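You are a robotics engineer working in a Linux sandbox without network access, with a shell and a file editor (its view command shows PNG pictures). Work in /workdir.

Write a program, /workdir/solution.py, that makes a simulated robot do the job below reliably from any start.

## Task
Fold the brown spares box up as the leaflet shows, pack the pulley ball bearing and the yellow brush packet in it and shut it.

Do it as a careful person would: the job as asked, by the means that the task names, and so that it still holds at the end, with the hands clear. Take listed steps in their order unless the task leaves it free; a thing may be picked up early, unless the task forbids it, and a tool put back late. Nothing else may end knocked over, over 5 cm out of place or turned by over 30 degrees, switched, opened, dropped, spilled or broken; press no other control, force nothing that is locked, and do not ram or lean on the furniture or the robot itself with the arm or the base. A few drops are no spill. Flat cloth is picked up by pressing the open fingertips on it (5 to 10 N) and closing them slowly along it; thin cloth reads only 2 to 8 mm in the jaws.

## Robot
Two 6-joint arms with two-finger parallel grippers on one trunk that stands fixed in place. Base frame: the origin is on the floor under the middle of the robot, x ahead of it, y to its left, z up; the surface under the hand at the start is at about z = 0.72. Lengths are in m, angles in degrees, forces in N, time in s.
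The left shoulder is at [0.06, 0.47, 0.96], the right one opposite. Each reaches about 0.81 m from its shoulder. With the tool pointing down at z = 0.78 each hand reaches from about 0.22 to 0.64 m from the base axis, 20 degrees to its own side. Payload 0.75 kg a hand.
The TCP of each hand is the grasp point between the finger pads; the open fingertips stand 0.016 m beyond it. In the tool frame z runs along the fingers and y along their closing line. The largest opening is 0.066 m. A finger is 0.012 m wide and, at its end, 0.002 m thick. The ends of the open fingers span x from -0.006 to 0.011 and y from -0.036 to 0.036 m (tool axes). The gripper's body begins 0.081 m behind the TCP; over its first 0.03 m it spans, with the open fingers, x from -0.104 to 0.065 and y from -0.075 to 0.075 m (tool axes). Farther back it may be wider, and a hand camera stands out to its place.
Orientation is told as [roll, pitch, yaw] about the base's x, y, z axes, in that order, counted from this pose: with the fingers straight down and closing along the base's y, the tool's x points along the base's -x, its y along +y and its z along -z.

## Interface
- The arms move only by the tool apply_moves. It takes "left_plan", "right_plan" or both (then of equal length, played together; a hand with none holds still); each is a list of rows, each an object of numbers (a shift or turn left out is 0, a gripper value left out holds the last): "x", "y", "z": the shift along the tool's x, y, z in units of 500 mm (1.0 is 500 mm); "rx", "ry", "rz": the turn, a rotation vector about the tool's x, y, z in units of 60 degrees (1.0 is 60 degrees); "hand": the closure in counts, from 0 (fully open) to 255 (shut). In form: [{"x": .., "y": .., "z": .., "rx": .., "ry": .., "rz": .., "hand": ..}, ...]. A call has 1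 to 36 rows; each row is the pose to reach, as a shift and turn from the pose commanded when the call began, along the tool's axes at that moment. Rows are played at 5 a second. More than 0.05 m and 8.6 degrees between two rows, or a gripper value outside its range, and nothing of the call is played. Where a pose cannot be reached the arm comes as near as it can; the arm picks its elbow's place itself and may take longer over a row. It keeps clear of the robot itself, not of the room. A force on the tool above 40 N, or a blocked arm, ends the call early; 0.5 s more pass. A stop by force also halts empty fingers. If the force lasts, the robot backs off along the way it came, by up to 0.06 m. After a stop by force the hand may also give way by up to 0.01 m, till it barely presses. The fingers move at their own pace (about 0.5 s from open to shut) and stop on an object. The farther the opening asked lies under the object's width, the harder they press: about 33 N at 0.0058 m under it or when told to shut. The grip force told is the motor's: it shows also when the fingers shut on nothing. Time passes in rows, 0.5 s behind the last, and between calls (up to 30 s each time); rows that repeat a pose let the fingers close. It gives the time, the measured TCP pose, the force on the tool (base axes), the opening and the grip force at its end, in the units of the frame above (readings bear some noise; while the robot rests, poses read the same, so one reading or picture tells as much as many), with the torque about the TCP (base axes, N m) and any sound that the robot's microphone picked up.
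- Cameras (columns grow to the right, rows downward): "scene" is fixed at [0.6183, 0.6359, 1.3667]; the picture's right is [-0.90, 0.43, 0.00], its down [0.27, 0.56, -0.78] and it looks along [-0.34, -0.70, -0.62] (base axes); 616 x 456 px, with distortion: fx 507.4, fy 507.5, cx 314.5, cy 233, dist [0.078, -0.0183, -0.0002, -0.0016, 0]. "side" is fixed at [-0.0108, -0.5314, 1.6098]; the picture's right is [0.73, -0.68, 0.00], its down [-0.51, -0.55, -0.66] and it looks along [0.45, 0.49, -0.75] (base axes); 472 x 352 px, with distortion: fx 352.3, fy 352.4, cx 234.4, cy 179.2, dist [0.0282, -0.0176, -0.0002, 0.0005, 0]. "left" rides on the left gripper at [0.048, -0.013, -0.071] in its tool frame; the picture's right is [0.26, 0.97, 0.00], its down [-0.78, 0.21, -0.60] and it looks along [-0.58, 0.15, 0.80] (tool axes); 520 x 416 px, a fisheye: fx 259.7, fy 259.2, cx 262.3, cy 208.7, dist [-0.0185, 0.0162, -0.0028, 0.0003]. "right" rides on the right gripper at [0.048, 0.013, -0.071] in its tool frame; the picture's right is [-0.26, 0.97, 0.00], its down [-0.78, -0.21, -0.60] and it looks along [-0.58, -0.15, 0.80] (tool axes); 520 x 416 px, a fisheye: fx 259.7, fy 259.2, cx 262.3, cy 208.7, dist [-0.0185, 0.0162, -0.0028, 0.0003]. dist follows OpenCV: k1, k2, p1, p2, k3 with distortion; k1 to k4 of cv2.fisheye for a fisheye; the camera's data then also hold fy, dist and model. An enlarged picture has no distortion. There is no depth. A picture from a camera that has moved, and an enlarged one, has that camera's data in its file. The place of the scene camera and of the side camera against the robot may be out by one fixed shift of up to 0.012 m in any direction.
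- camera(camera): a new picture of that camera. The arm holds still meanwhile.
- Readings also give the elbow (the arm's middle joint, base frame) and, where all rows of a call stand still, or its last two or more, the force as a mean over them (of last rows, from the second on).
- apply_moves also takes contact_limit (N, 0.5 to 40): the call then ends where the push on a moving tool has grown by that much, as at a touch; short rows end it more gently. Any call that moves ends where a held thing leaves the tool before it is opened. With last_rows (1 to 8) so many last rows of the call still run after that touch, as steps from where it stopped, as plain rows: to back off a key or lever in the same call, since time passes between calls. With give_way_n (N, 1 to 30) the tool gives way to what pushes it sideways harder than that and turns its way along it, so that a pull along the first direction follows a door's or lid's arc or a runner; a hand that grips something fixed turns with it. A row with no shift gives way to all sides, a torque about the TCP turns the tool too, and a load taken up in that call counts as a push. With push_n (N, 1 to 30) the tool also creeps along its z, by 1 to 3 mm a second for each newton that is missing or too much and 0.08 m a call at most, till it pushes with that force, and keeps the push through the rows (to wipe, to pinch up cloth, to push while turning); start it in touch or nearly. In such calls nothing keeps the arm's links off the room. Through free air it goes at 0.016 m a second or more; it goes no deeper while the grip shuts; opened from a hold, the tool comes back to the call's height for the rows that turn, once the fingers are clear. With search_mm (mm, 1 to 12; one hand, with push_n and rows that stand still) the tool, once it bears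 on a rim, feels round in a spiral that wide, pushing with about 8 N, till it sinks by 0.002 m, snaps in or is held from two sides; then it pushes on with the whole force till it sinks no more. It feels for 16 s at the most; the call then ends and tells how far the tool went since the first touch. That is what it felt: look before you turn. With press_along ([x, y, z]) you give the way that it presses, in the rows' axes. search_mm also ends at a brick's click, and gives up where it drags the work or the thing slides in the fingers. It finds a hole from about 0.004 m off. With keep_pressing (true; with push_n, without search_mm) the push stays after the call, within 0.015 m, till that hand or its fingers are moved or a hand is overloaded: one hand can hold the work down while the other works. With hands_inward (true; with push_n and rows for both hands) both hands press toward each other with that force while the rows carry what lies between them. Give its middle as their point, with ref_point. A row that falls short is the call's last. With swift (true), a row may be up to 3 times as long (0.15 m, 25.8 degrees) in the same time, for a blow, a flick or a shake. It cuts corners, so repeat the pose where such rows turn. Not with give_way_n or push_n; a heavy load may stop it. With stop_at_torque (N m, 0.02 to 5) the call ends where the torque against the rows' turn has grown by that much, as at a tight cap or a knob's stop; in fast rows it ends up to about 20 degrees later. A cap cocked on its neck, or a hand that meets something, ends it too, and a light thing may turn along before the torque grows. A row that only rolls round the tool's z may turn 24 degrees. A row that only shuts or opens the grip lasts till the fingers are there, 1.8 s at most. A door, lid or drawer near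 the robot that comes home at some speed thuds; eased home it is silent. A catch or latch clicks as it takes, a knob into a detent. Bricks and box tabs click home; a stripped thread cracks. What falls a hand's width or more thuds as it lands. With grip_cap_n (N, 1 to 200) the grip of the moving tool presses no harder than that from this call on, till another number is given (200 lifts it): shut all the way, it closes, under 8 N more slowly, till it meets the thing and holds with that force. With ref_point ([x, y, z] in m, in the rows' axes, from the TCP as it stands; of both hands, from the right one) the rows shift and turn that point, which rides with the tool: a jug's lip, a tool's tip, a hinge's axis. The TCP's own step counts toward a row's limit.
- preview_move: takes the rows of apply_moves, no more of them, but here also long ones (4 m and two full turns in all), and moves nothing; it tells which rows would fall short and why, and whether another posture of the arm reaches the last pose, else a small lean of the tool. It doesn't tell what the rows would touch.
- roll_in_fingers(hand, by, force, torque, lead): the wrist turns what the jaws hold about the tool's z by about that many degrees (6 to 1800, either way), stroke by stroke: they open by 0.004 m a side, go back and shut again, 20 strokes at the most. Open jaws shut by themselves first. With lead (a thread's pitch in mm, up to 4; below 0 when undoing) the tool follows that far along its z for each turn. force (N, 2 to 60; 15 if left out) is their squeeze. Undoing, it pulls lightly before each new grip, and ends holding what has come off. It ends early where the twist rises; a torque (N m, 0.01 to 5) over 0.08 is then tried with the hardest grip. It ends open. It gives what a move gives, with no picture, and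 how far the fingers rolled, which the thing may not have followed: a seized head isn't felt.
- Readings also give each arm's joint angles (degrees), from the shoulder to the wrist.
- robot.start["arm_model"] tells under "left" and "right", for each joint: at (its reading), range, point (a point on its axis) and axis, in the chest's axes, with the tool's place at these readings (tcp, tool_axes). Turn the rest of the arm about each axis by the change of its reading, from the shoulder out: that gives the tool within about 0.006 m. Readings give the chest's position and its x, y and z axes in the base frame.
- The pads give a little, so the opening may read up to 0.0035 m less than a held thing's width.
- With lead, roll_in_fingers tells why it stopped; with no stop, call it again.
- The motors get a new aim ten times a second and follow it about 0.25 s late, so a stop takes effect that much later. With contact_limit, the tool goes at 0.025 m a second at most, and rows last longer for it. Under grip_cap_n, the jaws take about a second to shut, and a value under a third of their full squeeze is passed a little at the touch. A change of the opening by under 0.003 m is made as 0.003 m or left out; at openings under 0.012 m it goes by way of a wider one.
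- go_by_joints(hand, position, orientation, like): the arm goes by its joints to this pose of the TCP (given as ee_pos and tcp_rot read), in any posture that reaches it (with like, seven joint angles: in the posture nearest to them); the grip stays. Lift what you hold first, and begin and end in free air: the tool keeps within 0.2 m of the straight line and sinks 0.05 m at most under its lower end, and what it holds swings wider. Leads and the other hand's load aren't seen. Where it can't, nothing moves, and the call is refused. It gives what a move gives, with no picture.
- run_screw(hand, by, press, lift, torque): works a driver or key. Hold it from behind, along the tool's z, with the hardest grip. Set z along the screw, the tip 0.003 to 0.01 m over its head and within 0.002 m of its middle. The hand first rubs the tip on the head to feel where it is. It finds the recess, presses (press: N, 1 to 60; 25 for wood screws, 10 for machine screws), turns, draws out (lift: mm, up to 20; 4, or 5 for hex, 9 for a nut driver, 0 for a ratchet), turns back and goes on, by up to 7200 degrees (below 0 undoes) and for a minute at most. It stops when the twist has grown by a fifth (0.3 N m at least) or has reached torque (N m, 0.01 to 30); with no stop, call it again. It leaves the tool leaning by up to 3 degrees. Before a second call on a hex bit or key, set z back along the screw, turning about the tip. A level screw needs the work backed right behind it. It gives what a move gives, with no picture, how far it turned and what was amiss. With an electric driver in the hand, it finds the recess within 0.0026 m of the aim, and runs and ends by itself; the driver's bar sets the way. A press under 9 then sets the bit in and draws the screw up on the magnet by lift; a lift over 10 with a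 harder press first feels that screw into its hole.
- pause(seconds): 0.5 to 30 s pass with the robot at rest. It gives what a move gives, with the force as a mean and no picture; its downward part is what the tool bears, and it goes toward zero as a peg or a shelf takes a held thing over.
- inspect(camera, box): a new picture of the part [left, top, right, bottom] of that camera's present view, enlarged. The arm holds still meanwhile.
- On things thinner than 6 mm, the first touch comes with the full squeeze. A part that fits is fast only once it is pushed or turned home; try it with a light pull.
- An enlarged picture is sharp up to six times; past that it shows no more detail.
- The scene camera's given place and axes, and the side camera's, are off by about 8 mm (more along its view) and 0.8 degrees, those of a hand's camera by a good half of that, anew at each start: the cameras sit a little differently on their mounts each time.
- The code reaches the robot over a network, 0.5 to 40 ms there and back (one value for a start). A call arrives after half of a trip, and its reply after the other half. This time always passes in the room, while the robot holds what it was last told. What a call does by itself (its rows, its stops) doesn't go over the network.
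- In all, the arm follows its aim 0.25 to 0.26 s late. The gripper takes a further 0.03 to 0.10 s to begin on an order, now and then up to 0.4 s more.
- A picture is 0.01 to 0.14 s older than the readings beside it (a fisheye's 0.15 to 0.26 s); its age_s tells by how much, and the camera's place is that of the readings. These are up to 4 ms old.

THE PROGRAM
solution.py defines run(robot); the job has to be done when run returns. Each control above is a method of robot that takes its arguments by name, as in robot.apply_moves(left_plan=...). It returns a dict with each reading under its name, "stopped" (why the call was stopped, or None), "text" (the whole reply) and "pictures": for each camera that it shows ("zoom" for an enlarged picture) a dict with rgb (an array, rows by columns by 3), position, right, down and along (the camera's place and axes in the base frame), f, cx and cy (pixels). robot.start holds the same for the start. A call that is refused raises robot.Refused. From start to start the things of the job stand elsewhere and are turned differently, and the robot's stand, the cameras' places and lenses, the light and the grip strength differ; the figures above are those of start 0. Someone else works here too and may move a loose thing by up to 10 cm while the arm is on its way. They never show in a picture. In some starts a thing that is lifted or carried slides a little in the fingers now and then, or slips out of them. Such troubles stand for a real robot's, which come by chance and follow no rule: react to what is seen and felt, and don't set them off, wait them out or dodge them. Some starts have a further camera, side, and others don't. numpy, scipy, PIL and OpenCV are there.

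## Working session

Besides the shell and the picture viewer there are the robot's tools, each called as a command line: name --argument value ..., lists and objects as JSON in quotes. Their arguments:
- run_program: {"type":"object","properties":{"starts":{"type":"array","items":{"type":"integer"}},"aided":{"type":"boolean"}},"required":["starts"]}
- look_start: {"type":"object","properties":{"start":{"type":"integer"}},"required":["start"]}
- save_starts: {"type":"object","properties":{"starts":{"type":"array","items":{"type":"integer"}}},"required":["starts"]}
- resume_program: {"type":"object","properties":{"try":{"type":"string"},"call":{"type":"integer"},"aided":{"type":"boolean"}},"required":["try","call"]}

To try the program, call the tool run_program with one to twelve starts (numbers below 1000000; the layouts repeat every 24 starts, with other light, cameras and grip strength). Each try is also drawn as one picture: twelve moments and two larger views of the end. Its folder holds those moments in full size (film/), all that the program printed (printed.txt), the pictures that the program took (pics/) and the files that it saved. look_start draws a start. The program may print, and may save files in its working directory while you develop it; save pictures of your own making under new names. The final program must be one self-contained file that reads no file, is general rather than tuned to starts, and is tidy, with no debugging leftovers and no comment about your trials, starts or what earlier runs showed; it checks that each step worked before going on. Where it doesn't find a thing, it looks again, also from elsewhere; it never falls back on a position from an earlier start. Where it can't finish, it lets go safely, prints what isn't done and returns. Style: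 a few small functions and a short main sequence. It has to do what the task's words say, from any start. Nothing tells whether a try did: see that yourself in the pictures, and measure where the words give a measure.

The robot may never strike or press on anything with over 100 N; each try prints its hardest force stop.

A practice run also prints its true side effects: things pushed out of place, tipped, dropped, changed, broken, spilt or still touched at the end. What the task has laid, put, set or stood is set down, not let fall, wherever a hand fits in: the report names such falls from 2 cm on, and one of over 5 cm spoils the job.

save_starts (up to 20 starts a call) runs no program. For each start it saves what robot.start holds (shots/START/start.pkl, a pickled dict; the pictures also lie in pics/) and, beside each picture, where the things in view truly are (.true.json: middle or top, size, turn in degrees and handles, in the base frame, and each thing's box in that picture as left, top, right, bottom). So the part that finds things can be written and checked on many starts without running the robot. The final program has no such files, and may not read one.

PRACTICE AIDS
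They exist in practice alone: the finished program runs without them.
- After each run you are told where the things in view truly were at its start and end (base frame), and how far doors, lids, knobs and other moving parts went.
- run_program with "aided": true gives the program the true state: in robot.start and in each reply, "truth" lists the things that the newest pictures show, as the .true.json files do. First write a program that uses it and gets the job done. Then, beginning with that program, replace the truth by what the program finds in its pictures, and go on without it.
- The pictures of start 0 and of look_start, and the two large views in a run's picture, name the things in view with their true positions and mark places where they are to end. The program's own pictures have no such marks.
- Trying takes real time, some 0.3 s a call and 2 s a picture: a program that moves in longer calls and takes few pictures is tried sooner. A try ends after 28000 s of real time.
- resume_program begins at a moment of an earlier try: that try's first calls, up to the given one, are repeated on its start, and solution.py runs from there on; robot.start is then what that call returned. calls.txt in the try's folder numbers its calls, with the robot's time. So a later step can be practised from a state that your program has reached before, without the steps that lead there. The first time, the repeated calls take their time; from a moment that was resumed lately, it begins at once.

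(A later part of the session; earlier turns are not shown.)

```bash
cd /workdir; ls; wc -l src/*.py dev/*.py
```

```text
build.sh
dev
mont.py
old
pics
runs
shots
show.sh
solution.py
src
start0
   96 src/a_geom.py
  207 src/b_arm.py
  199 src/c_vision.py
  180 src/d_skills.py
   28 dev/clear.py
   26 dev/common.py
   59 dev/dbg.py
   39 dev/dry.py
   15 dev/e10.py
   13 dev/e4.py
   42 dev/e5.py
   39 dev/e6.py
   27 dev/e7.py
   15 dev/e8.py
    7 dev/e9.py
   25 dev/layouts.py
   16 dev/off.py
 1033 total
```

```bash
cd /workdir; cat src/a_geom.py src/b_arm.py
```

```text
"""Fold the spares box as the leaflet shows, pack the bearing and the packet, shut the lid.

Lengths are in mm, angles in degrees, forces in N; poses are 4x4 matrices.
The box frame has its origin on the table under the middle of the floor panel,
x towards the lid and y to the left.
"""
import cv2
import numpy as np
from scipy.ndimage import gaussian_filter1d, maximum_filter1d
from scipy.optimize import least_squares
from scipy.spatial.transform import Rotation

X, Y, Z = np.eye(3)
DOWN = np.diag([-1.0, 1.0, -1.0])
TABLE = 720.0


class Trouble(Exception):
    """A step did not go as planned."""


# ---------------------------------------------------------------- geometry

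def unit(v):
    return np.asarray(v, float) / np.linalg.norm(v)


def rot(axis, angle=1.0):
    return cv2.Rodrigues(np.asarray(axis, float) * np.radians(angle))[0]


def rotvec(R):
    return np.degrees(Rotation.from_matrix(R).as_rotvec())


def pose(position=(0, 0, 0), R=np.eye(3)):
    T = np.eye(4)
    T[:3, :3], T[:3, 3] = R, position
    return T


def inv(T):
    return pose(-T[:3, :3].T @ T[:3, 3], T[:3, :3].T)


def apply(T, points):
    return np.asarray(points, float) @ T[:3, :3].T + T[:3, 3]


def about(point, axis, angle):
    R = rot(axis, angle)
    return pose(point - R @ point, R)


def nudged(T, d):
    """T shifted by d[:3] and turned about its own origin by the rotation vector d[3:]."""
    return pose(T[:3, 3] + d[:3], rot(d[3:]) @ T[:3, :3])


def gap(A, B):
    """The nudge that takes A to B."""
    return np.r_[B[:3, 3] - A[:3, 3], rotvec(B[:3, :3] @ A[:3, :3].T)]


def between(A, B, count):
    return [nudged(A, gap(A, B) * share) for share in np.linspace(0, 1, count)]


def up(T, height):
    return nudged(T, np.r_[0, 0, height, 0, 0, 0])


def heading(T):
    return np.degrees(np.arctan2(T[1, 0], T[0, 0]))


def on_table(x, y, heading):
    return pose([x, y, TABLE], rot(Z, heading))


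def from_axes(position_m, axes):
    U, _, V = np.linalg.svd(np.array(axes).T)
    return pose(1000 * np.array(position_m), U @ V)


def leaning(towards, tilt, spin=0):
    """Tool orientation with the hand leaning by tilt towards a heading.

    With spin 0 or 180 the jaws close along that heading, with 90 or -90 across it."""
    return rot(Z, towards) @ rot(Y, tilt) @ rot(Z, spin - 90) @ DOWN


def arc(radius, angle):
    return radius * np.cos(np.radians(angle)), radius * np.sin(np.radians(angle))


# ---------------------------------------------------------------- arms

JOINTS = [0, 1, 3, 4, 5, 6]                           # the third reading is a dummy
STIFFNESS = np.array([45, 265, 227, 50, 90, 10.0])    # N m / rad
FRICTION = np.array([0.15, 0.82, 0.44, 0.15, 0.22, 0.18])  # lag of a moving joint, degrees
SAG = np.array([0, 2.3, 1.85, 0, 0, 0]) / 1000        # degrees per mm of lever to the wrist
WIDE = 66.0
FINGERTIP = np.array([2.0, 0, 16])
HAND_CORNERS = np.array([(x, y, z) for xs, ys, zs in (((-22, 22), (-75, 75), (-111, -81)),
                                                      ((-122, 65), (-25, 25), (-150, -90)))
                         for x in xs for y in ys for z in zs])
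PLATFORM = 190, 835                                   # front and top of the robot's own deck
NO_FORCE = np.zeros(3)
PARK = np.array([25, -5, 110, 0, 75, 0.0])


class Arm:
    """One arm: its kinematics, its calibration and what it was last told."""

    def __init__(self, start, name):
        model = start["arm_model"][name]
        chest = from_axes(start["chest position"], start["chest axes"])
        self.name, self.side = name, 1 if name == "left" else -1
        self.zero = np.array(model["at"])[JOINTS]
        self.limits = np.array(model["range"])[JOINTS].T
        self.points = apply(chest, 1000 * np.array(model["point"])[JOINTS])
        self.axes = [chest[:3, :3] @ unit(model["axis"][j]) for j in JOINTS]
        self.tool = chest @ from_axes(model["tcp"], model["tool_axes"])
        self.offset = np.zeros(6)      # true joint angles less their readings
        self.mount = np.eye(4)         # true camera pose in the frame of the reported one
        self.read(start)
        self.camera = inv(self.reported) @ camera_pose(start["pictures"][name])
        self.reset(self.reported)

    def chain(self, q):
        """Tool pose, and point and axis of each joint, at the angles q."""
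        T, points, axes = np.eye(4), [], []
        for point, axis, turn in zip(self.points, self.axes, q - self.zero):
            points.append(apply(T, point))
            axes.append(T[:3, :3] @ axis)
            T = T @ about(point, axis, turn)
        return T @ self.tool, np.array(points), np.array(axes)

    def forward(self, q):
        return self.chain(np.asarray(q, float))[0]

    def solve(self, T, q):
        """Joint angles for the pose T, found from the guess q, and the miss in mm."""
        weight = np.array([1, 1, 1, 3.5, 3.5, 3.5])
        for _ in range(50):
            F, points, axes = self.chain(q)
            miss = gap(F, T) * weight
            if np.linalg.norm(miss) < 0.02:
                break
            J = np.c_[np.radians(np.cross(axes, F[:3, 3] - points)), axes] * weight
            step = np.linalg.solve(J @ J.T + 0.003 * np.eye(6), J @ miss)
            q = np.clip(q + step * min(1, 20 / np.abs(step).max()), *self.limits)
        return q, np.linalg.norm(miss)

    def posture(self, T):
        """The least twisted joint angles that reach T, or None."""
        found = [self.solve(T, np.array([50.0, 35, 85, roll, pitch, spin]))
                 for roll, pitch in ((0, 45), (80, 45), (-80, 45), (0, -45)) for spin in (-90, 90)]
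        found = [q for q, miss in found if miss < 0.5]
        return min(found, key=lambda q: 1.3 * abs(q[3]) + 0.3 * abs(q[5]) + 60 * (q[4] < 0), default=None)

    def ease(self, poses):
        """The least margin, in about degrees, that the arm keeps on its way through the poses."""
        q, margins = self.posture(poses[0]), []
        for T in poses if q is not None else ():
            q, miss = self.solve(T, q)
            x, _, z = apply(T, HAND_CORNERS).T
            deck = np.maximum(x - PLATFORM[0], z - PLATFORM[1]).min()
            margins += [*(q - self.limits[0]), *(self.limits[1] - q), abs(q[4]) - 10, (q[2] - 40) / 2,
                        deck / 2, 50 - 50 * miss]
        return min(margins, default=-999)

    def read(self, reply):
        R = Rotation.from_euler("xyz", reply[self.name + "_tcp_rot"], degrees=True).as_matrix()
        self.reported = pose(1000 * np.array(reply[self.name + "_ee_pos"]), R @ DOWN)
        self.angles = np.array(reply[self.name + "_joint angles"])[JOINTS]
        self.opening = 1000 * reply[self.name + "_opening"]

    @property
    def pose(self):
        """Where the tool truly is."""
        return self.forward(self.angles + self.offset)

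    def reset(self, sent):
        """Start planning afresh from the readings; sent is the pose that the motors hold."""
        self.sent, self.goal_q, self.goal = sent, self.angles + self.offset, self.pose
        self.drift, self.force, self.jaws = np.zeros(6), NO_FORCE, self.opening

    def command(self, q, force):
        """The pose to send so that the soft joints come to q while the fingertips exert force."""
        self.drift = np.clip(self.drift + (q - self.goal_q) / 0.12, -1, 1)
        self.goal_q, self.force = q, force
        self.goal, points, axes = self.chain(q)
        torque = np.cross(axes, apply(self.goal, FINGERTIP) - points) @ force / 1000
        sag = SAG * (np.cross(axes, points[4] - points) @ -Z)
        give = np.degrees(torque / STIFFNESS) + FRICTION * self.drift - sag
        return self.forward(q - self.offset + give)

    def line(self, targets, force=NO_FORCE, step=20, turn=6, least=1):
        """Commands for straight moves through the targets, with the force ramped over the first."""
        commands = []
        for target in np.reshape(targets, (-1, 4, 4)):
            begin, force_before = self.goal, self.force
            d = gap(begin, target)
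            n = int(max(least, np.ceil(np.linalg.norm(d[:3]) / step), np.ceil(np.linalg.norm(d[3:]) / turn)))
            for share in np.arange(1, n + 1) / n:
                q, miss = self.solve(nudged(begin, d * share), self.goal_q)
                if miss > 4:
                    raise Trouble(f"the {self.name} arm cannot reach {target[:3, 3].round()}")
                commands.append(self.command(q, force_before + (force - force_before) * share))
        return commands

    def swing(self, q):
        """Commands for a move through free air, straight in the joints."""
        if q is None:
            raise Trouble(f"the {self.name} arm cannot reach its place")
        begin, share = self.goal_q, np.linspace(0, 1, 9)
        path = [self.forward(begin + (q - begin) * s) for s in share]
        steps = np.array([gap(a, b) for a, b in zip(path, path[1:])]).reshape(-1, 2, 3)
        n = int(1 + max(8 * (np.linalg.norm(steps, axis=2) / [30, 6.5]).max(), np.abs(q - begin).max() / 10))
        return [self.command(begin + (q - begin) * (i + 1) / n, NO_FORCE) for i in range(n)]


def short_steps(begin, poses):
    """The poses, with more put in between wherever one row could not make the step."""
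    rows = []
    for a, b in zip([begin, *poses], poses):
        d = gap(a, b)
        rows += between(a, b, 2 + int(max(np.linalg.norm(d[:3]) / 45, np.linalg.norm(d[3:]) / 8.3)))[1:]
    return rows


class Hands:
    """The two arms and the calls that move them."""

    def __init__(self, robot):
        self.robot = robot
        self.left, self.right = self.arms = Arm(robot.start, "left"), Arm(robot.start, "right")

    def other(self, arm):
        return self.left if arm is self.right else self.right

    def wait(self, seconds):
        if seconds:
            self.take(self.robot.pause(seconds=seconds))

    def take(self, reply):
        for arm in self.arms:
            arm.read(reply)
        return reply

    def jump(self, arm, q):
        """Go to the joint angles q with the robot's own planner; this also fixes the commanded pose."""
        T = arm.forward(q - arm.offset)
        rpy = Rotation.from_matrix(T[:3, :3] @ DOWN).as_euler("xyz", degrees=True)
        self.take(self.robot.go_by_joints(hand=arm.name, position=(T[:3, 3] / 1000).tolist(),
                                          orientation=rpy.tolist(), like=np.insert(q, 2, 0).tolist()))
        arm.reset(T)

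    def play(self, commands, **options):
        """Play lists of commanded poses, given per arm, together."""
        commands = {arm: short_steps(arm.sent, poses) for arm, poses in commands.items()}
        length = max(map(len, commands.values()))
        for first in range(0, length, 36):
            plans, ends = {}, {}
            for arm, poses in commands.items():
                part = [poses[min(i, len(poses) - 1)] for i in range(first, min(first + 36, length))]
                steps = [gap(np.eye(4), inv(arm.sent) @ T) / [500, 500, 500, 60, 60, 60] for T in part]
                closure = float(np.clip(255 * (1 - arm.jaws / WIDE), 0, 255))
                plans[arm.name + "_plan"] = [dict(zip(("x", "y", "z", "rx", "ry", "rz"), s.tolist()), hand=closure)
                                             for s in steps]
                ends[arm] = part[-1]
            reply = self.take(self.robot.apply_moves(**plans, **options))
            for arm in commands:
                arm.sent = ends[arm]
            if reply["stopped"]:
                for arm in commands:
                    arm.reset(arm.reported)
                raise Trouble(reply["stopped"])
        return reply

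    def move(self, arm, targets, force=NO_FORCE, **pace):
        return self.play({arm: arm.line(targets, np.asarray(force, float), **pace)})

    def grip(self, arm, opening, cap=200):
        arm.jaws = opening
        self.play({arm: [arm.sent] * 4}, grip_cap_n=cap)
        return arm.opening

    def picture(self, arm):
        """A picture from the hand's camera and the true pose of that camera."""
        self.wait(0.5)
        picture = self.robot.camera(camera=arm.name)["pictures"][arm.name]
        q = arm.solve(camera_pose(picture) @ inv(arm.camera), arm.angles)[0]
        return dict(picture, q=q, pose=arm.forward(q + arm.offset) @ arm.camera @ arm.mount)


def fingertip_at(point, R, finger=0, opening=0):
    """Tool pose that puts a fingertip at point; finger is +1 or -1 for one jaw, 0 for the middle."""
    return pose(point - R @ (FINGERTIP + finger * opening / 2 * Y), R)
```

```bash
cd /workdir; cat src/c_vision.py src/d_skills.py
```

```text
# ---------------------------------------------------------------- the blank

HALF = 1.5   # half the card's thickness, and the height of the creases


def panel_table():
    """name: (parent, a point on the crease, crease axis, convex outline when flat)."""
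    def across(u0, v0, u1, v1):
        return [(u0, v0), (u0, -v0), (u1, -v1), (u1, v1)]

    panels = {
        "floor": (None, (0, 0), X, across(-61.5, 81.5, 61.5, 81.5)),
        "front": ("floor", (-61.5, 0), Y, across(-100.6, 82.9, -61.5, 82.9)),
        "rim": ("front", (-100.6, 0), Y, across(-107.4, 79, -100.6, 79)),
        "inner": ("rim", (-107.4, 0), Y, across(-144, 75.8, -107.4, 78.6)),
        "back": ("floor", (61.5, 0), -Y, across(61.5, 81.5, 100.6, 81.5)),
        "lid": ("back", (100.6, 0), -Y, across(100.6, 78.2, 213.5, 78.2)),
        "flap": ("lid", (213.5, 0), -Y, across(213.5, 72.7, 244.5, 60.8))}
    for s, side in ((1, "left "), (-1, "right ")):
        for name, parent, (u, v), axis, outline in (
                ("side", "floor", (0, 81.5), s * X, [(-58.5, 120.6), (-58.5, 81.5), (58.5, 81.5), (58.5, 120.6)]),
                ("front ear", side + "side", (-58.2, 0), Y,
                 [(-108.2, 108.4), (-108.2, 84.8), (-58.2, 84.8), (-58.2, 118.7), (-88.1, 118.7)]),
                ("back ear", side + "side", (58.2, 0), -Y,
                 [(58.2, 119), (58.2, 85.3), (104.2, 85.3), (104.2, 109), (84.3, 119)]),
                ("wing", "lid", (0, 77), s * X, [(106.6, 77), (207, 77), (194.9, 108.6), (140.8, 108.6),
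                                                 (128.7, 102.3), (118.7, 95.7), (111.8, 89.4), (107.8, 83.5)]),
                ("tab", "inner", (0, 0), Y, [(-146.8, 60.3), (-146.8, 29.5), (-144, 27.5), (-144, 62.1)])):
            panels[side + name] = (parent, (u, s * v), axis, [(a, s * b) for a, b in outline[::s]])
    return panels


PANELS = panel_table()


def panel_frames(angles):
    """Pose of every panel in the box frame, for crease angles given by name."""
    frames = {None: np.eye(4)}
    for name, (parent, point, axis, _) in PANELS.items():
        angle = angles.get(name, 0)
        frames[name] = frames[parent] @ about(np.array([*point, HALF]), axis, angle) if angle else frames[parent]
    return np.array([frames[name] for name in PANELS])


def outlines():
    """Points along the outlines (panel, place, direction, outward normal) and each panel's half planes."""
    samples, planes = [], []
    for index, (_, _, _, outline) in enumerate(PANELS.values()):
        corners = np.array(outline)
        edges = np.roll(corners, -1, 0) - corners
        lengths = np.linalg.norm(edges, axis=1)
        along = edges / lengths[:, None]
        outward = np.c_[along[:, 1], -along[:, 0]]
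        planes.append((outward, (outward * corners).sum(1)))
        for corner, edge, count, a, o in zip(corners, edges, (lengths / 5).astype(int), along, outward):
            samples += [[index, *(corner + edge * (k + 0.5) / count), HALF, *a, 0, *o, 0] for k in range(count)]
    samples = np.array(samples)
    return samples[:, 0].astype(int), samples[:, 1:4], samples[:, 4:7], samples[:, 7:], planes


OWNER, SPOTS, ALONG, OUTWARD, PLANES = outlines()


def placed(frames, points):
    return np.einsum("nij,nj->ni", frames[:, :3, :3], points) + frames[:, :3, 3]


def first_hit(frames, eye, points, grow=0.0):
    """The share of the way from eye to each point at which the ray first meets card (inf if never)."""
    share = np.full(len(points), np.inf)
    for frame, (normals, limits) in zip(frames, PLANES):
        local = inv(frame)
        origin = apply(local, eye)
        rays = apply(local, points) - origin
        t = (HALF + np.sign(origin[2] - HALF) * HALF - origin[2]) / (rays[:, 2] + 1e-9)
        inside = ((origin[:2] + t[:, None] * rays[:, :2]) @ normals.T <= limits + grow).all(1)
        share = np.where(inside & (t > 0), np.minimum(share, t), share)
    return share


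# ---------------------------------------------------------------- pictures

def camera_pose(picture):
    return from_axes(picture["position"], [picture["right"], picture["down"], picture["along"]])


def project(picture, camera, points):
    """Pixels of points in a hand camera's fisheye picture."""
    p = apply(inv(camera), points)
    radius = np.hypot(p[..., 0], p[..., 1]) + 1e-9
    theta = np.arctan2(radius, p[..., 2])
    scale = theta * np.polyval([*picture["dist"][::-1], 1], theta ** 2) / radius
    return p[..., :2] * scale[..., None] * [picture["f"], picture["fy"]] + [picture["cx"], picture["cy"]]


def sample(image, pixels):
    return cv2.remap(image, pixels[..., 0].astype("f4"), pixels[..., 1].astype("f4"), cv2.INTER_LINEAR)


def cardness(rgb):
    """An image that is bright on card and about zero on the blue table, lit or shaded."""
    red, blue = rgb[..., 0].astype("f4"), rgb[..., 2].astype("f4")
    table = (blue > 1.15 * red) & (blue > 50)
    return red - (np.median(red[table] / blue[table]) if table.sum() > 200 else 0.7) * blue


def find_edges(picture, camera, angles, reach):
    """Match outline points to edges in the picture: their panels, places, pixel normals and pixels."""
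    all_frames = panel_frames(angles)
    frames, eye, spots = all_frames[OWNER], camera[:3, 3], SPOTS.copy()
    view = eye - placed(frames, spots)
    distance = np.linalg.norm(view, axis=1)
    facing = (view * frames[:, :3, 2]).sum(1) / distance
    spots[:, 2] += np.sign(facing) * HALF
    points = placed(frames, spots)
    pixels = project(picture, camera, points)
    tangent = project(picture, camera, placed(frames, spots + 0.1 * ALONG)) - pixels
    normal = np.c_[-tangent[:, 1], tangent[:, 0]] / np.linalg.norm(tangent, axis=1)[:, None]
    per_mm = ((project(picture, camera, placed(frames, spots + OUTWARD)) - pixels) * normal).sum(1)
    normal *= np.sign(per_mm)[:, None]
    ok = (np.abs(facing) > 0.15) & (pixels > 6).all(1) & (pixels < np.array(picture["rgb"].shape[1::-1]) - 6).all(1)
    ok &= first_hit(all_frames, eye, points, 1) > 1 - 4 / distance
    for px in (1.5, 5):
        beyond = spots + OUTWARD * np.minimum(px / (np.abs(per_mm) + 1e-6), 15)[:, None]
        ok &= np.isinf(first_hit(all_frames, eye, placed(frames, beyond)))
    owner, spots, pixels, normal = OWNER[ok], spots[ok], pixels[ok], normal[ok]
    if not ok.any():
        return owner, spots, normal, pixels
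    s = np.arange(-reach - 8, reach + 8.1, 0.5)
    lines = pixels[:, None] + normal[:, None] * s[:, None]
    if "card" not in picture:
        picture["card"] = cardness(picture["rgb"])
    card, rgb = sample(picture["card"], lines), sample(picture["rgb"].astype("f4"), lines)
    slope = -gaussian_filter1d(card, 1.6, axis=1, order=1)
    blue = (rgb[..., 2] > 1.08 * rgb[..., 0]) & (rgb[..., 2] > 35)
    inside, outside = np.roll(card, 5, 1), np.roll(card, -5, 1)
    good = (inside > 20) & (outside < 0.4 * inside) & np.roll(maximum_filter1d(blue, 9, axis=1), -9, 1)
    good &= (np.abs(s) <= reach) & (slope == maximum_filter1d(slope, 3, axis=1)) & (slope > 0.05 * inside)
    score = np.where(good, slope / np.maximum(inside, 20) / (1 + np.abs(s) / reach), 0)
    rows, best = np.arange(len(score)), np.clip(score.argmax(1), 1, len(s) - 2)
    a, b, c = (slope[rows, best + k] for k in (-1, 0, 1))
    shift = s[best] + 0.25 * (a - c) / np.minimum(a - 2 * b + c, -1e-6)
    ok = score[rows, best] > 0
    return owner[ok], spots[ok], normal[ok], (pixels + normal * shift[:, None])[ok]


def fit(picture, box, angles, loose={}, box_doubt=(3, 2), camera_doubt=(0.6, 0.2), reaches=(12, 7, 4)):
    """Fit the box's place, the camera's pose and the loose creases (name: doubt) to a picture."""
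    doubt = np.r_[np.repeat(box_doubt, (2, 1)), np.repeat(camera_doubt, 3), list(loose.values())]

    def state(x):
        d = x * doubt
        moved = nudged(box, np.r_[d[:2], 0, 0, 0, d[2]])
        changed = {name: angles.get(name, 0) + turn for name, turn in zip(loose, d[9:])}
        return moved, inv(moved) @ nudged(picture["pose"], d[3:9]), {**angles, **changed}

    def misses(x):
        _, camera, now = state(x)
        return ((project(picture, camera, placed(panel_frames(now)[owner], spots)) - pixels) * normal).sum(1)

    x = np.zeros(len(doubt))
    for reach in reaches:
        owner, spots, normal, pixels = find_edges(picture, *state(x)[1:], reach)
        for scale in reach / np.array([3, 4.5, 6, 7.5]):
            miss = misses(x)
            J = np.array([(misses(x + 1e-3 * e) - miss) / 1e-3 for e in np.eye(len(x))])
            weight = 1 / (1 + (miss / scale) ** 2) ** 2 / (4 * scale ** 2 + 1)
            knowledge = (J * weight) @ J.T + np.eye(len(x))
            x = x - np.linalg.solve(knowledge, J @ (weight * miss) + x)
    good = np.abs(misses(x)) < 1
    moved, camera, now = state(x)
    left = np.sqrt(np.diag(np.linalg.inv(knowledge))) * doubt
    return dict(box=moved, camera=camera, angles=now, doubt=dict(zip(loose, left[9:])), box_doubt=left[:3],
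                points=placed(panel_frames(now)[owner], spots)[good], owner=owner[good], normal=normal[good],
                pixels=pixels[good])


def calibrate(arms, shots, box):
    """Find joint offsets, camera mounts and the box's place from (arm, picture, fit) of the flat blank."""
    doubt = np.r_[np.tile([1, 1, 1, 2.5, 2.5, 2.5, 4, 4, 4, 0.6, 0.6, 0.6], 2), 30, 30, 10]

    def install(x):
        d = x * doubt
        for arm, part in zip(arms, (d[:12], d[12:24])):
            arm.offset, arm.mount = part[:6], nudged(np.eye(4), part[6:])
        return nudged(box, np.r_[d[24:26], 0, 0, 0, d[26]])

    def misses(x):
        into_box = inv(install(x))
        for arm, picture, found in shots:
            camera = into_box @ arm.forward(picture["q"] + arm.offset) @ arm.camera @ arm.mount
            yield ((project(picture, camera, found["points"]) - found["pixels"]) * found["normal"]).sum(1)

    x = least_squares(lambda x: np.concatenate([m * 4 / np.sqrt(len(m)) for m in misses(x)] + [x]),
                      np.zeros(len(doubt)), method="lm", xtol=1e-3, ftol=1e-3).x
    spread = [np.sqrt(np.mean(m ** 2)) for m in misses(x)]
    return install(x), spread


# ---------------------------------------------------------------- handling the card

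LEAN = 40       # of a hand that works under a panel or keeps out of the other's way
SPREAD = 50     # opening of the working hand; its upper finger stays clear of the panel
FRICTION_ON_TABLE = 0.65


def arrive(hands, goals, jaws):
    """Swing the hands to poses in free air; a hand with no goal goes to its resting place."""
    for arm in goals:
        arm.jaws = jaws[arm]
    hands.play({arm: arm.swing(arm.posture(goals[arm]) if arm in goals else PARK) for arm in hands.arms})


def pressing_pose(arm, point, towards=90, tilt=LEAN):
    """Shut fingertips on flat card at a point, the hand leaning towards a heading on its own side."""
    R = leaning(arm.side * towards, tilt, 90)
    return fingertip_at(np.r_[point[:2], TABLE + 2.5 + 7 * np.sin(np.radians(tilt))], R)


def press(hands, poses, force=15):
    hands.play({arm: arm.line(up(T, 8)) + arm.line(T, step=3) + arm.line(T, -force * Z, least=3)
                for arm, T in poses.items()})


def let_go(hands, arms, height=60):
    hands.play({arm: arm.line([T := arm.goal], least=2) + arm.line(up(T, 6), step=3) + arm.line(up(T, height))
                for arm in arms})


class Stroke:
    """One fingertip moving in the upright plane across a crease: x outwards from the crease, z up."""

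    def __init__(self, hands, arm, frame, spin, tilt=LEAN, opening=SPREAD, outer=True):
        self.hands, self.arm, self.frame, self.opening = hands, arm, frame, opening
        self.R, self.finger = leaning(0, tilt, spin), 1 if (spin == 0) == outer else -1

    def at(self, x, z):
        return self.frame @ fingertip_at(np.array([x, 0, z]), self.R, self.finger, self.opening)

    def go(self, *steps, **pace):
        """Each step is (x, z) or (x, z, force along x, force along z)."""
        commands = []
        for x, z, *force in steps:
            fx, fz = force or (0, 0)
            commands += self.arm.line(self.at(x, z), self.frame[:3, :3] @ [fx, 0, fz], **pace)
        self.hands.play({self.arm: commands})

    def tip(self):
        return apply(inv(self.frame) @ self.arm.pose, FINGERTIP + self.finger * self.opening / 2 * Y)

    def get_under(self, width, push):
        """Slip the fingertip under a panel; one that lies flat is first rubbed up by its cut edge."""
        frame = self.frame
        for _ in range(5):
            self.go((width + 5, 10))
            self.go((width + 5, 0), step=3)
            self.go((width, 0, -9, 0), least=6)
            trace = [self.tip()]
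            if self.tip()[0] > width - 5:
                self.frame = frame @ pose(self.tip() * Y)
                self.go((width, 2, -push, 100 / width), least=3)
                trace.append(self.tip())
            under = self.tip()[0] < width - 5
            for angle in () if under else np.r_[240 / width, 480 / width, 20:80:10]:
                x, z = arc(width, angle)
                self.go((x, z + HALF, *np.add(arc(-push, angle), arc(120 / width, angle + 90))), least=3)
                x, _, z = self.tip()
                trace.append(self.tip())
                if z > 1.2 * x:
                    break
            print("   under" if under else "   rubbed", np.round(trace).astype(int).tolist())
            self.frame = frame
            if under:
                return
            self.go(arc(width + 8, angle), (width + 14, 25), least=3)
        raise Trouble("the fingertip did not get under the card")

    def push_over(self, width, end, dwell):
        """From under a panel, bend it to the angle end and keep it there while the crease sets."""
        def under(angle):
            x, z = np.subtract(arc(width, angle), arc(9, max(90 - LEAN, angle))) + arc(HALF, angle - 90)
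            return x, max(z + HALF, 7 if angle < 90 else 0)

        angles = np.linspace(900 / width, end, int(end * width / 250))
        self.go(*[(*under(a), *arc(min(4, 150 / width), a + 90)) for a in angles])
        self.hands.wait(dwell)
        self.go(*[under(a) for a in angles[::-2] if a > 45], (width + 10, 25), (width + 20, 70))


def fold_panel(job, name, worker, crease, width, hold, end, spin, dwell=8):
    """Fold a panel that lies on the table; crease is (u, v, outward heading) in the box frame."""
    hands, holder = job.hands, job.hands.other(worker)
    stroke = Stroke(hands, worker, job.box @ pose([*crease[:2], 0], rot(Z, crease[2])), spin)
    held = pressing_pose(holder, apply(job.box, [*hold, 0]))
    arrive(hands, {holder: up(held, 60), worker: stroke.at(width + 20, 70)}, {holder: 0, worker: SPREAD})
    press(hands, {holder: held})
    stroke.get_under(width, 7 if name == "front" else 9)
    job.note("under", worker)
    stroke.push_over(width, end, dwell)
    let_go(hands, [holder])


def on_panel(job, name, angles):
    return job.box @ panel_frames(angles)[list(PANELS).index(name)]


def easiest(options):
    """Of options (arm, poses, ...), the one that its arm runs through with most to spare."""
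    margins = [arm.ease(poses) for arm, poses, *_ in options]
    if max(margins) < 0:
        raise Trouble("no hand can get there")
    return options[int(np.argmax(margins))]


def fold_ear(job, worker, ear, end, dwell=10):
    """Pinch an ear of a raised side and turn it about its crease."""
    hands, holder, side = job.hands, job.hands.other(worker), PANELS[ear][0]
    (u, _), (_, v) = PANELS[ear][1], PANELS[side][1]
    turns = np.linspace(job.angles.get(ear, 0), end, 26)
    options = []
    for spin in (0, 180):
        upright = job.box @ fingertip_at(np.array([u + 34 * np.sign(u), v, 26]), leaning(90, 0, spin))
        grasp = inv(on_panel(job, side, {side: 90})) @ upright
        options.append((worker, [on_panel(job, ear, {side: 86, ear: a}) @ grasp for a in turns]))
    path = easiest(options)[1]
    held = pressing_pose(holder, apply(job.box, [-85 * np.sign(u), 0, 0]))
    arrive(hands, {holder: up(held, 60), worker: up(path[0], 45)}, {holder: 0, worker: 36})
    press(hands, {holder: held}, 12)
    hands.move(worker, path[0], step=10)
    job.note("pinch %.1f" % hands.grip(worker, 0), worker)
    hands.move(worker, path, turn=7.5)
    job.note("ear", worker)
    hands.wait(dwell)
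    hands.move(worker, [T for T, a in zip(path, turns) if a > 85][::-1], turn=7.5)
    hands.grip(worker, 24)
    hands.move(worker, up(worker.goal, 45), step=10)
    let_go(hands, [holder])


def shift_box(job, goal):
    """Slide the box to a goal by one of its raised sides."""
    hands, options = job.hands, []
    for side, v in (("left side", 82), ("right side", -82)):
        for tilt in (0, 18, -18) if job.angles.get(side, 0) > 70 else ():
            for spin in (90, -90):
                grasp = fingertip_at(np.array([tilt, v, 22]), leaning(0, tilt, spin))
                options += [(arm, [B @ grasp for B in between(job.box, goal, 5)]) for arm in hands.arms]
    arm, path = easiest(options)
    arrive(hands, {arm: up(path[0], 50)}, {arm: 36})
    hands.move(arm, path[0], step=10)
    job.note("pinch %.1f" % hands.grip(arm, 0), arm)
    hands.move(arm, path, step=10, turn=4)
    hands.grip(arm, 30)
    hands.move(arm, up(path[-1], 50), step=10)
    job.box = goal


def roll_wall(job, worker, spin):
    """Roll the inner wall over the ears and squeeze it home."""
    hands, holder = job.hands, job.hands.other(worker)
    stroke = Stroke(hands, worker, job.box @ pose([-61.5, 0, 0], rot(Z, 180)), spin, tilt=0, opening=50, outer=False)
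    held = pressing_pose(holder, apply(job.box, [45, 0, 0]))
    arrive(hands, {holder: up(held, 60), worker: stroke.at(75, 110)}, {holder: 0, worker: 50})
    press(hands, {holder: held})
    stroke.go((75, 50), step=10)
    job.note("behind", worker)
    for step in ((40, 58, -3, 0), (15, 64, -4, 0), (-5, 66, -5, 0), (-20, 62, -4, -2), (-33, 52, -3, -4), (-37, 42, -1, -5),
                 (-36, 32, 0, -5), (-32, 22, 0, -4)):
        stroke.go(step, step=5)
        job.note(str(step), worker)
    for opening, z in ((40, 18), (30, 15), (20, 14), (10, 14)):
        worker.jaws = stroke.opening = opening
        stroke.go((3 - opening if opening < 40 else -28, z), least=4)
        job.note("op %d" % opening, worker)
    hands.grip(worker, 0)
    job.note("squeezed", worker)
    hands.grip(worker, 30)
    hands.move(worker, up(worker.goal, 60), step=10)
    let_go(hands, [holder])
```

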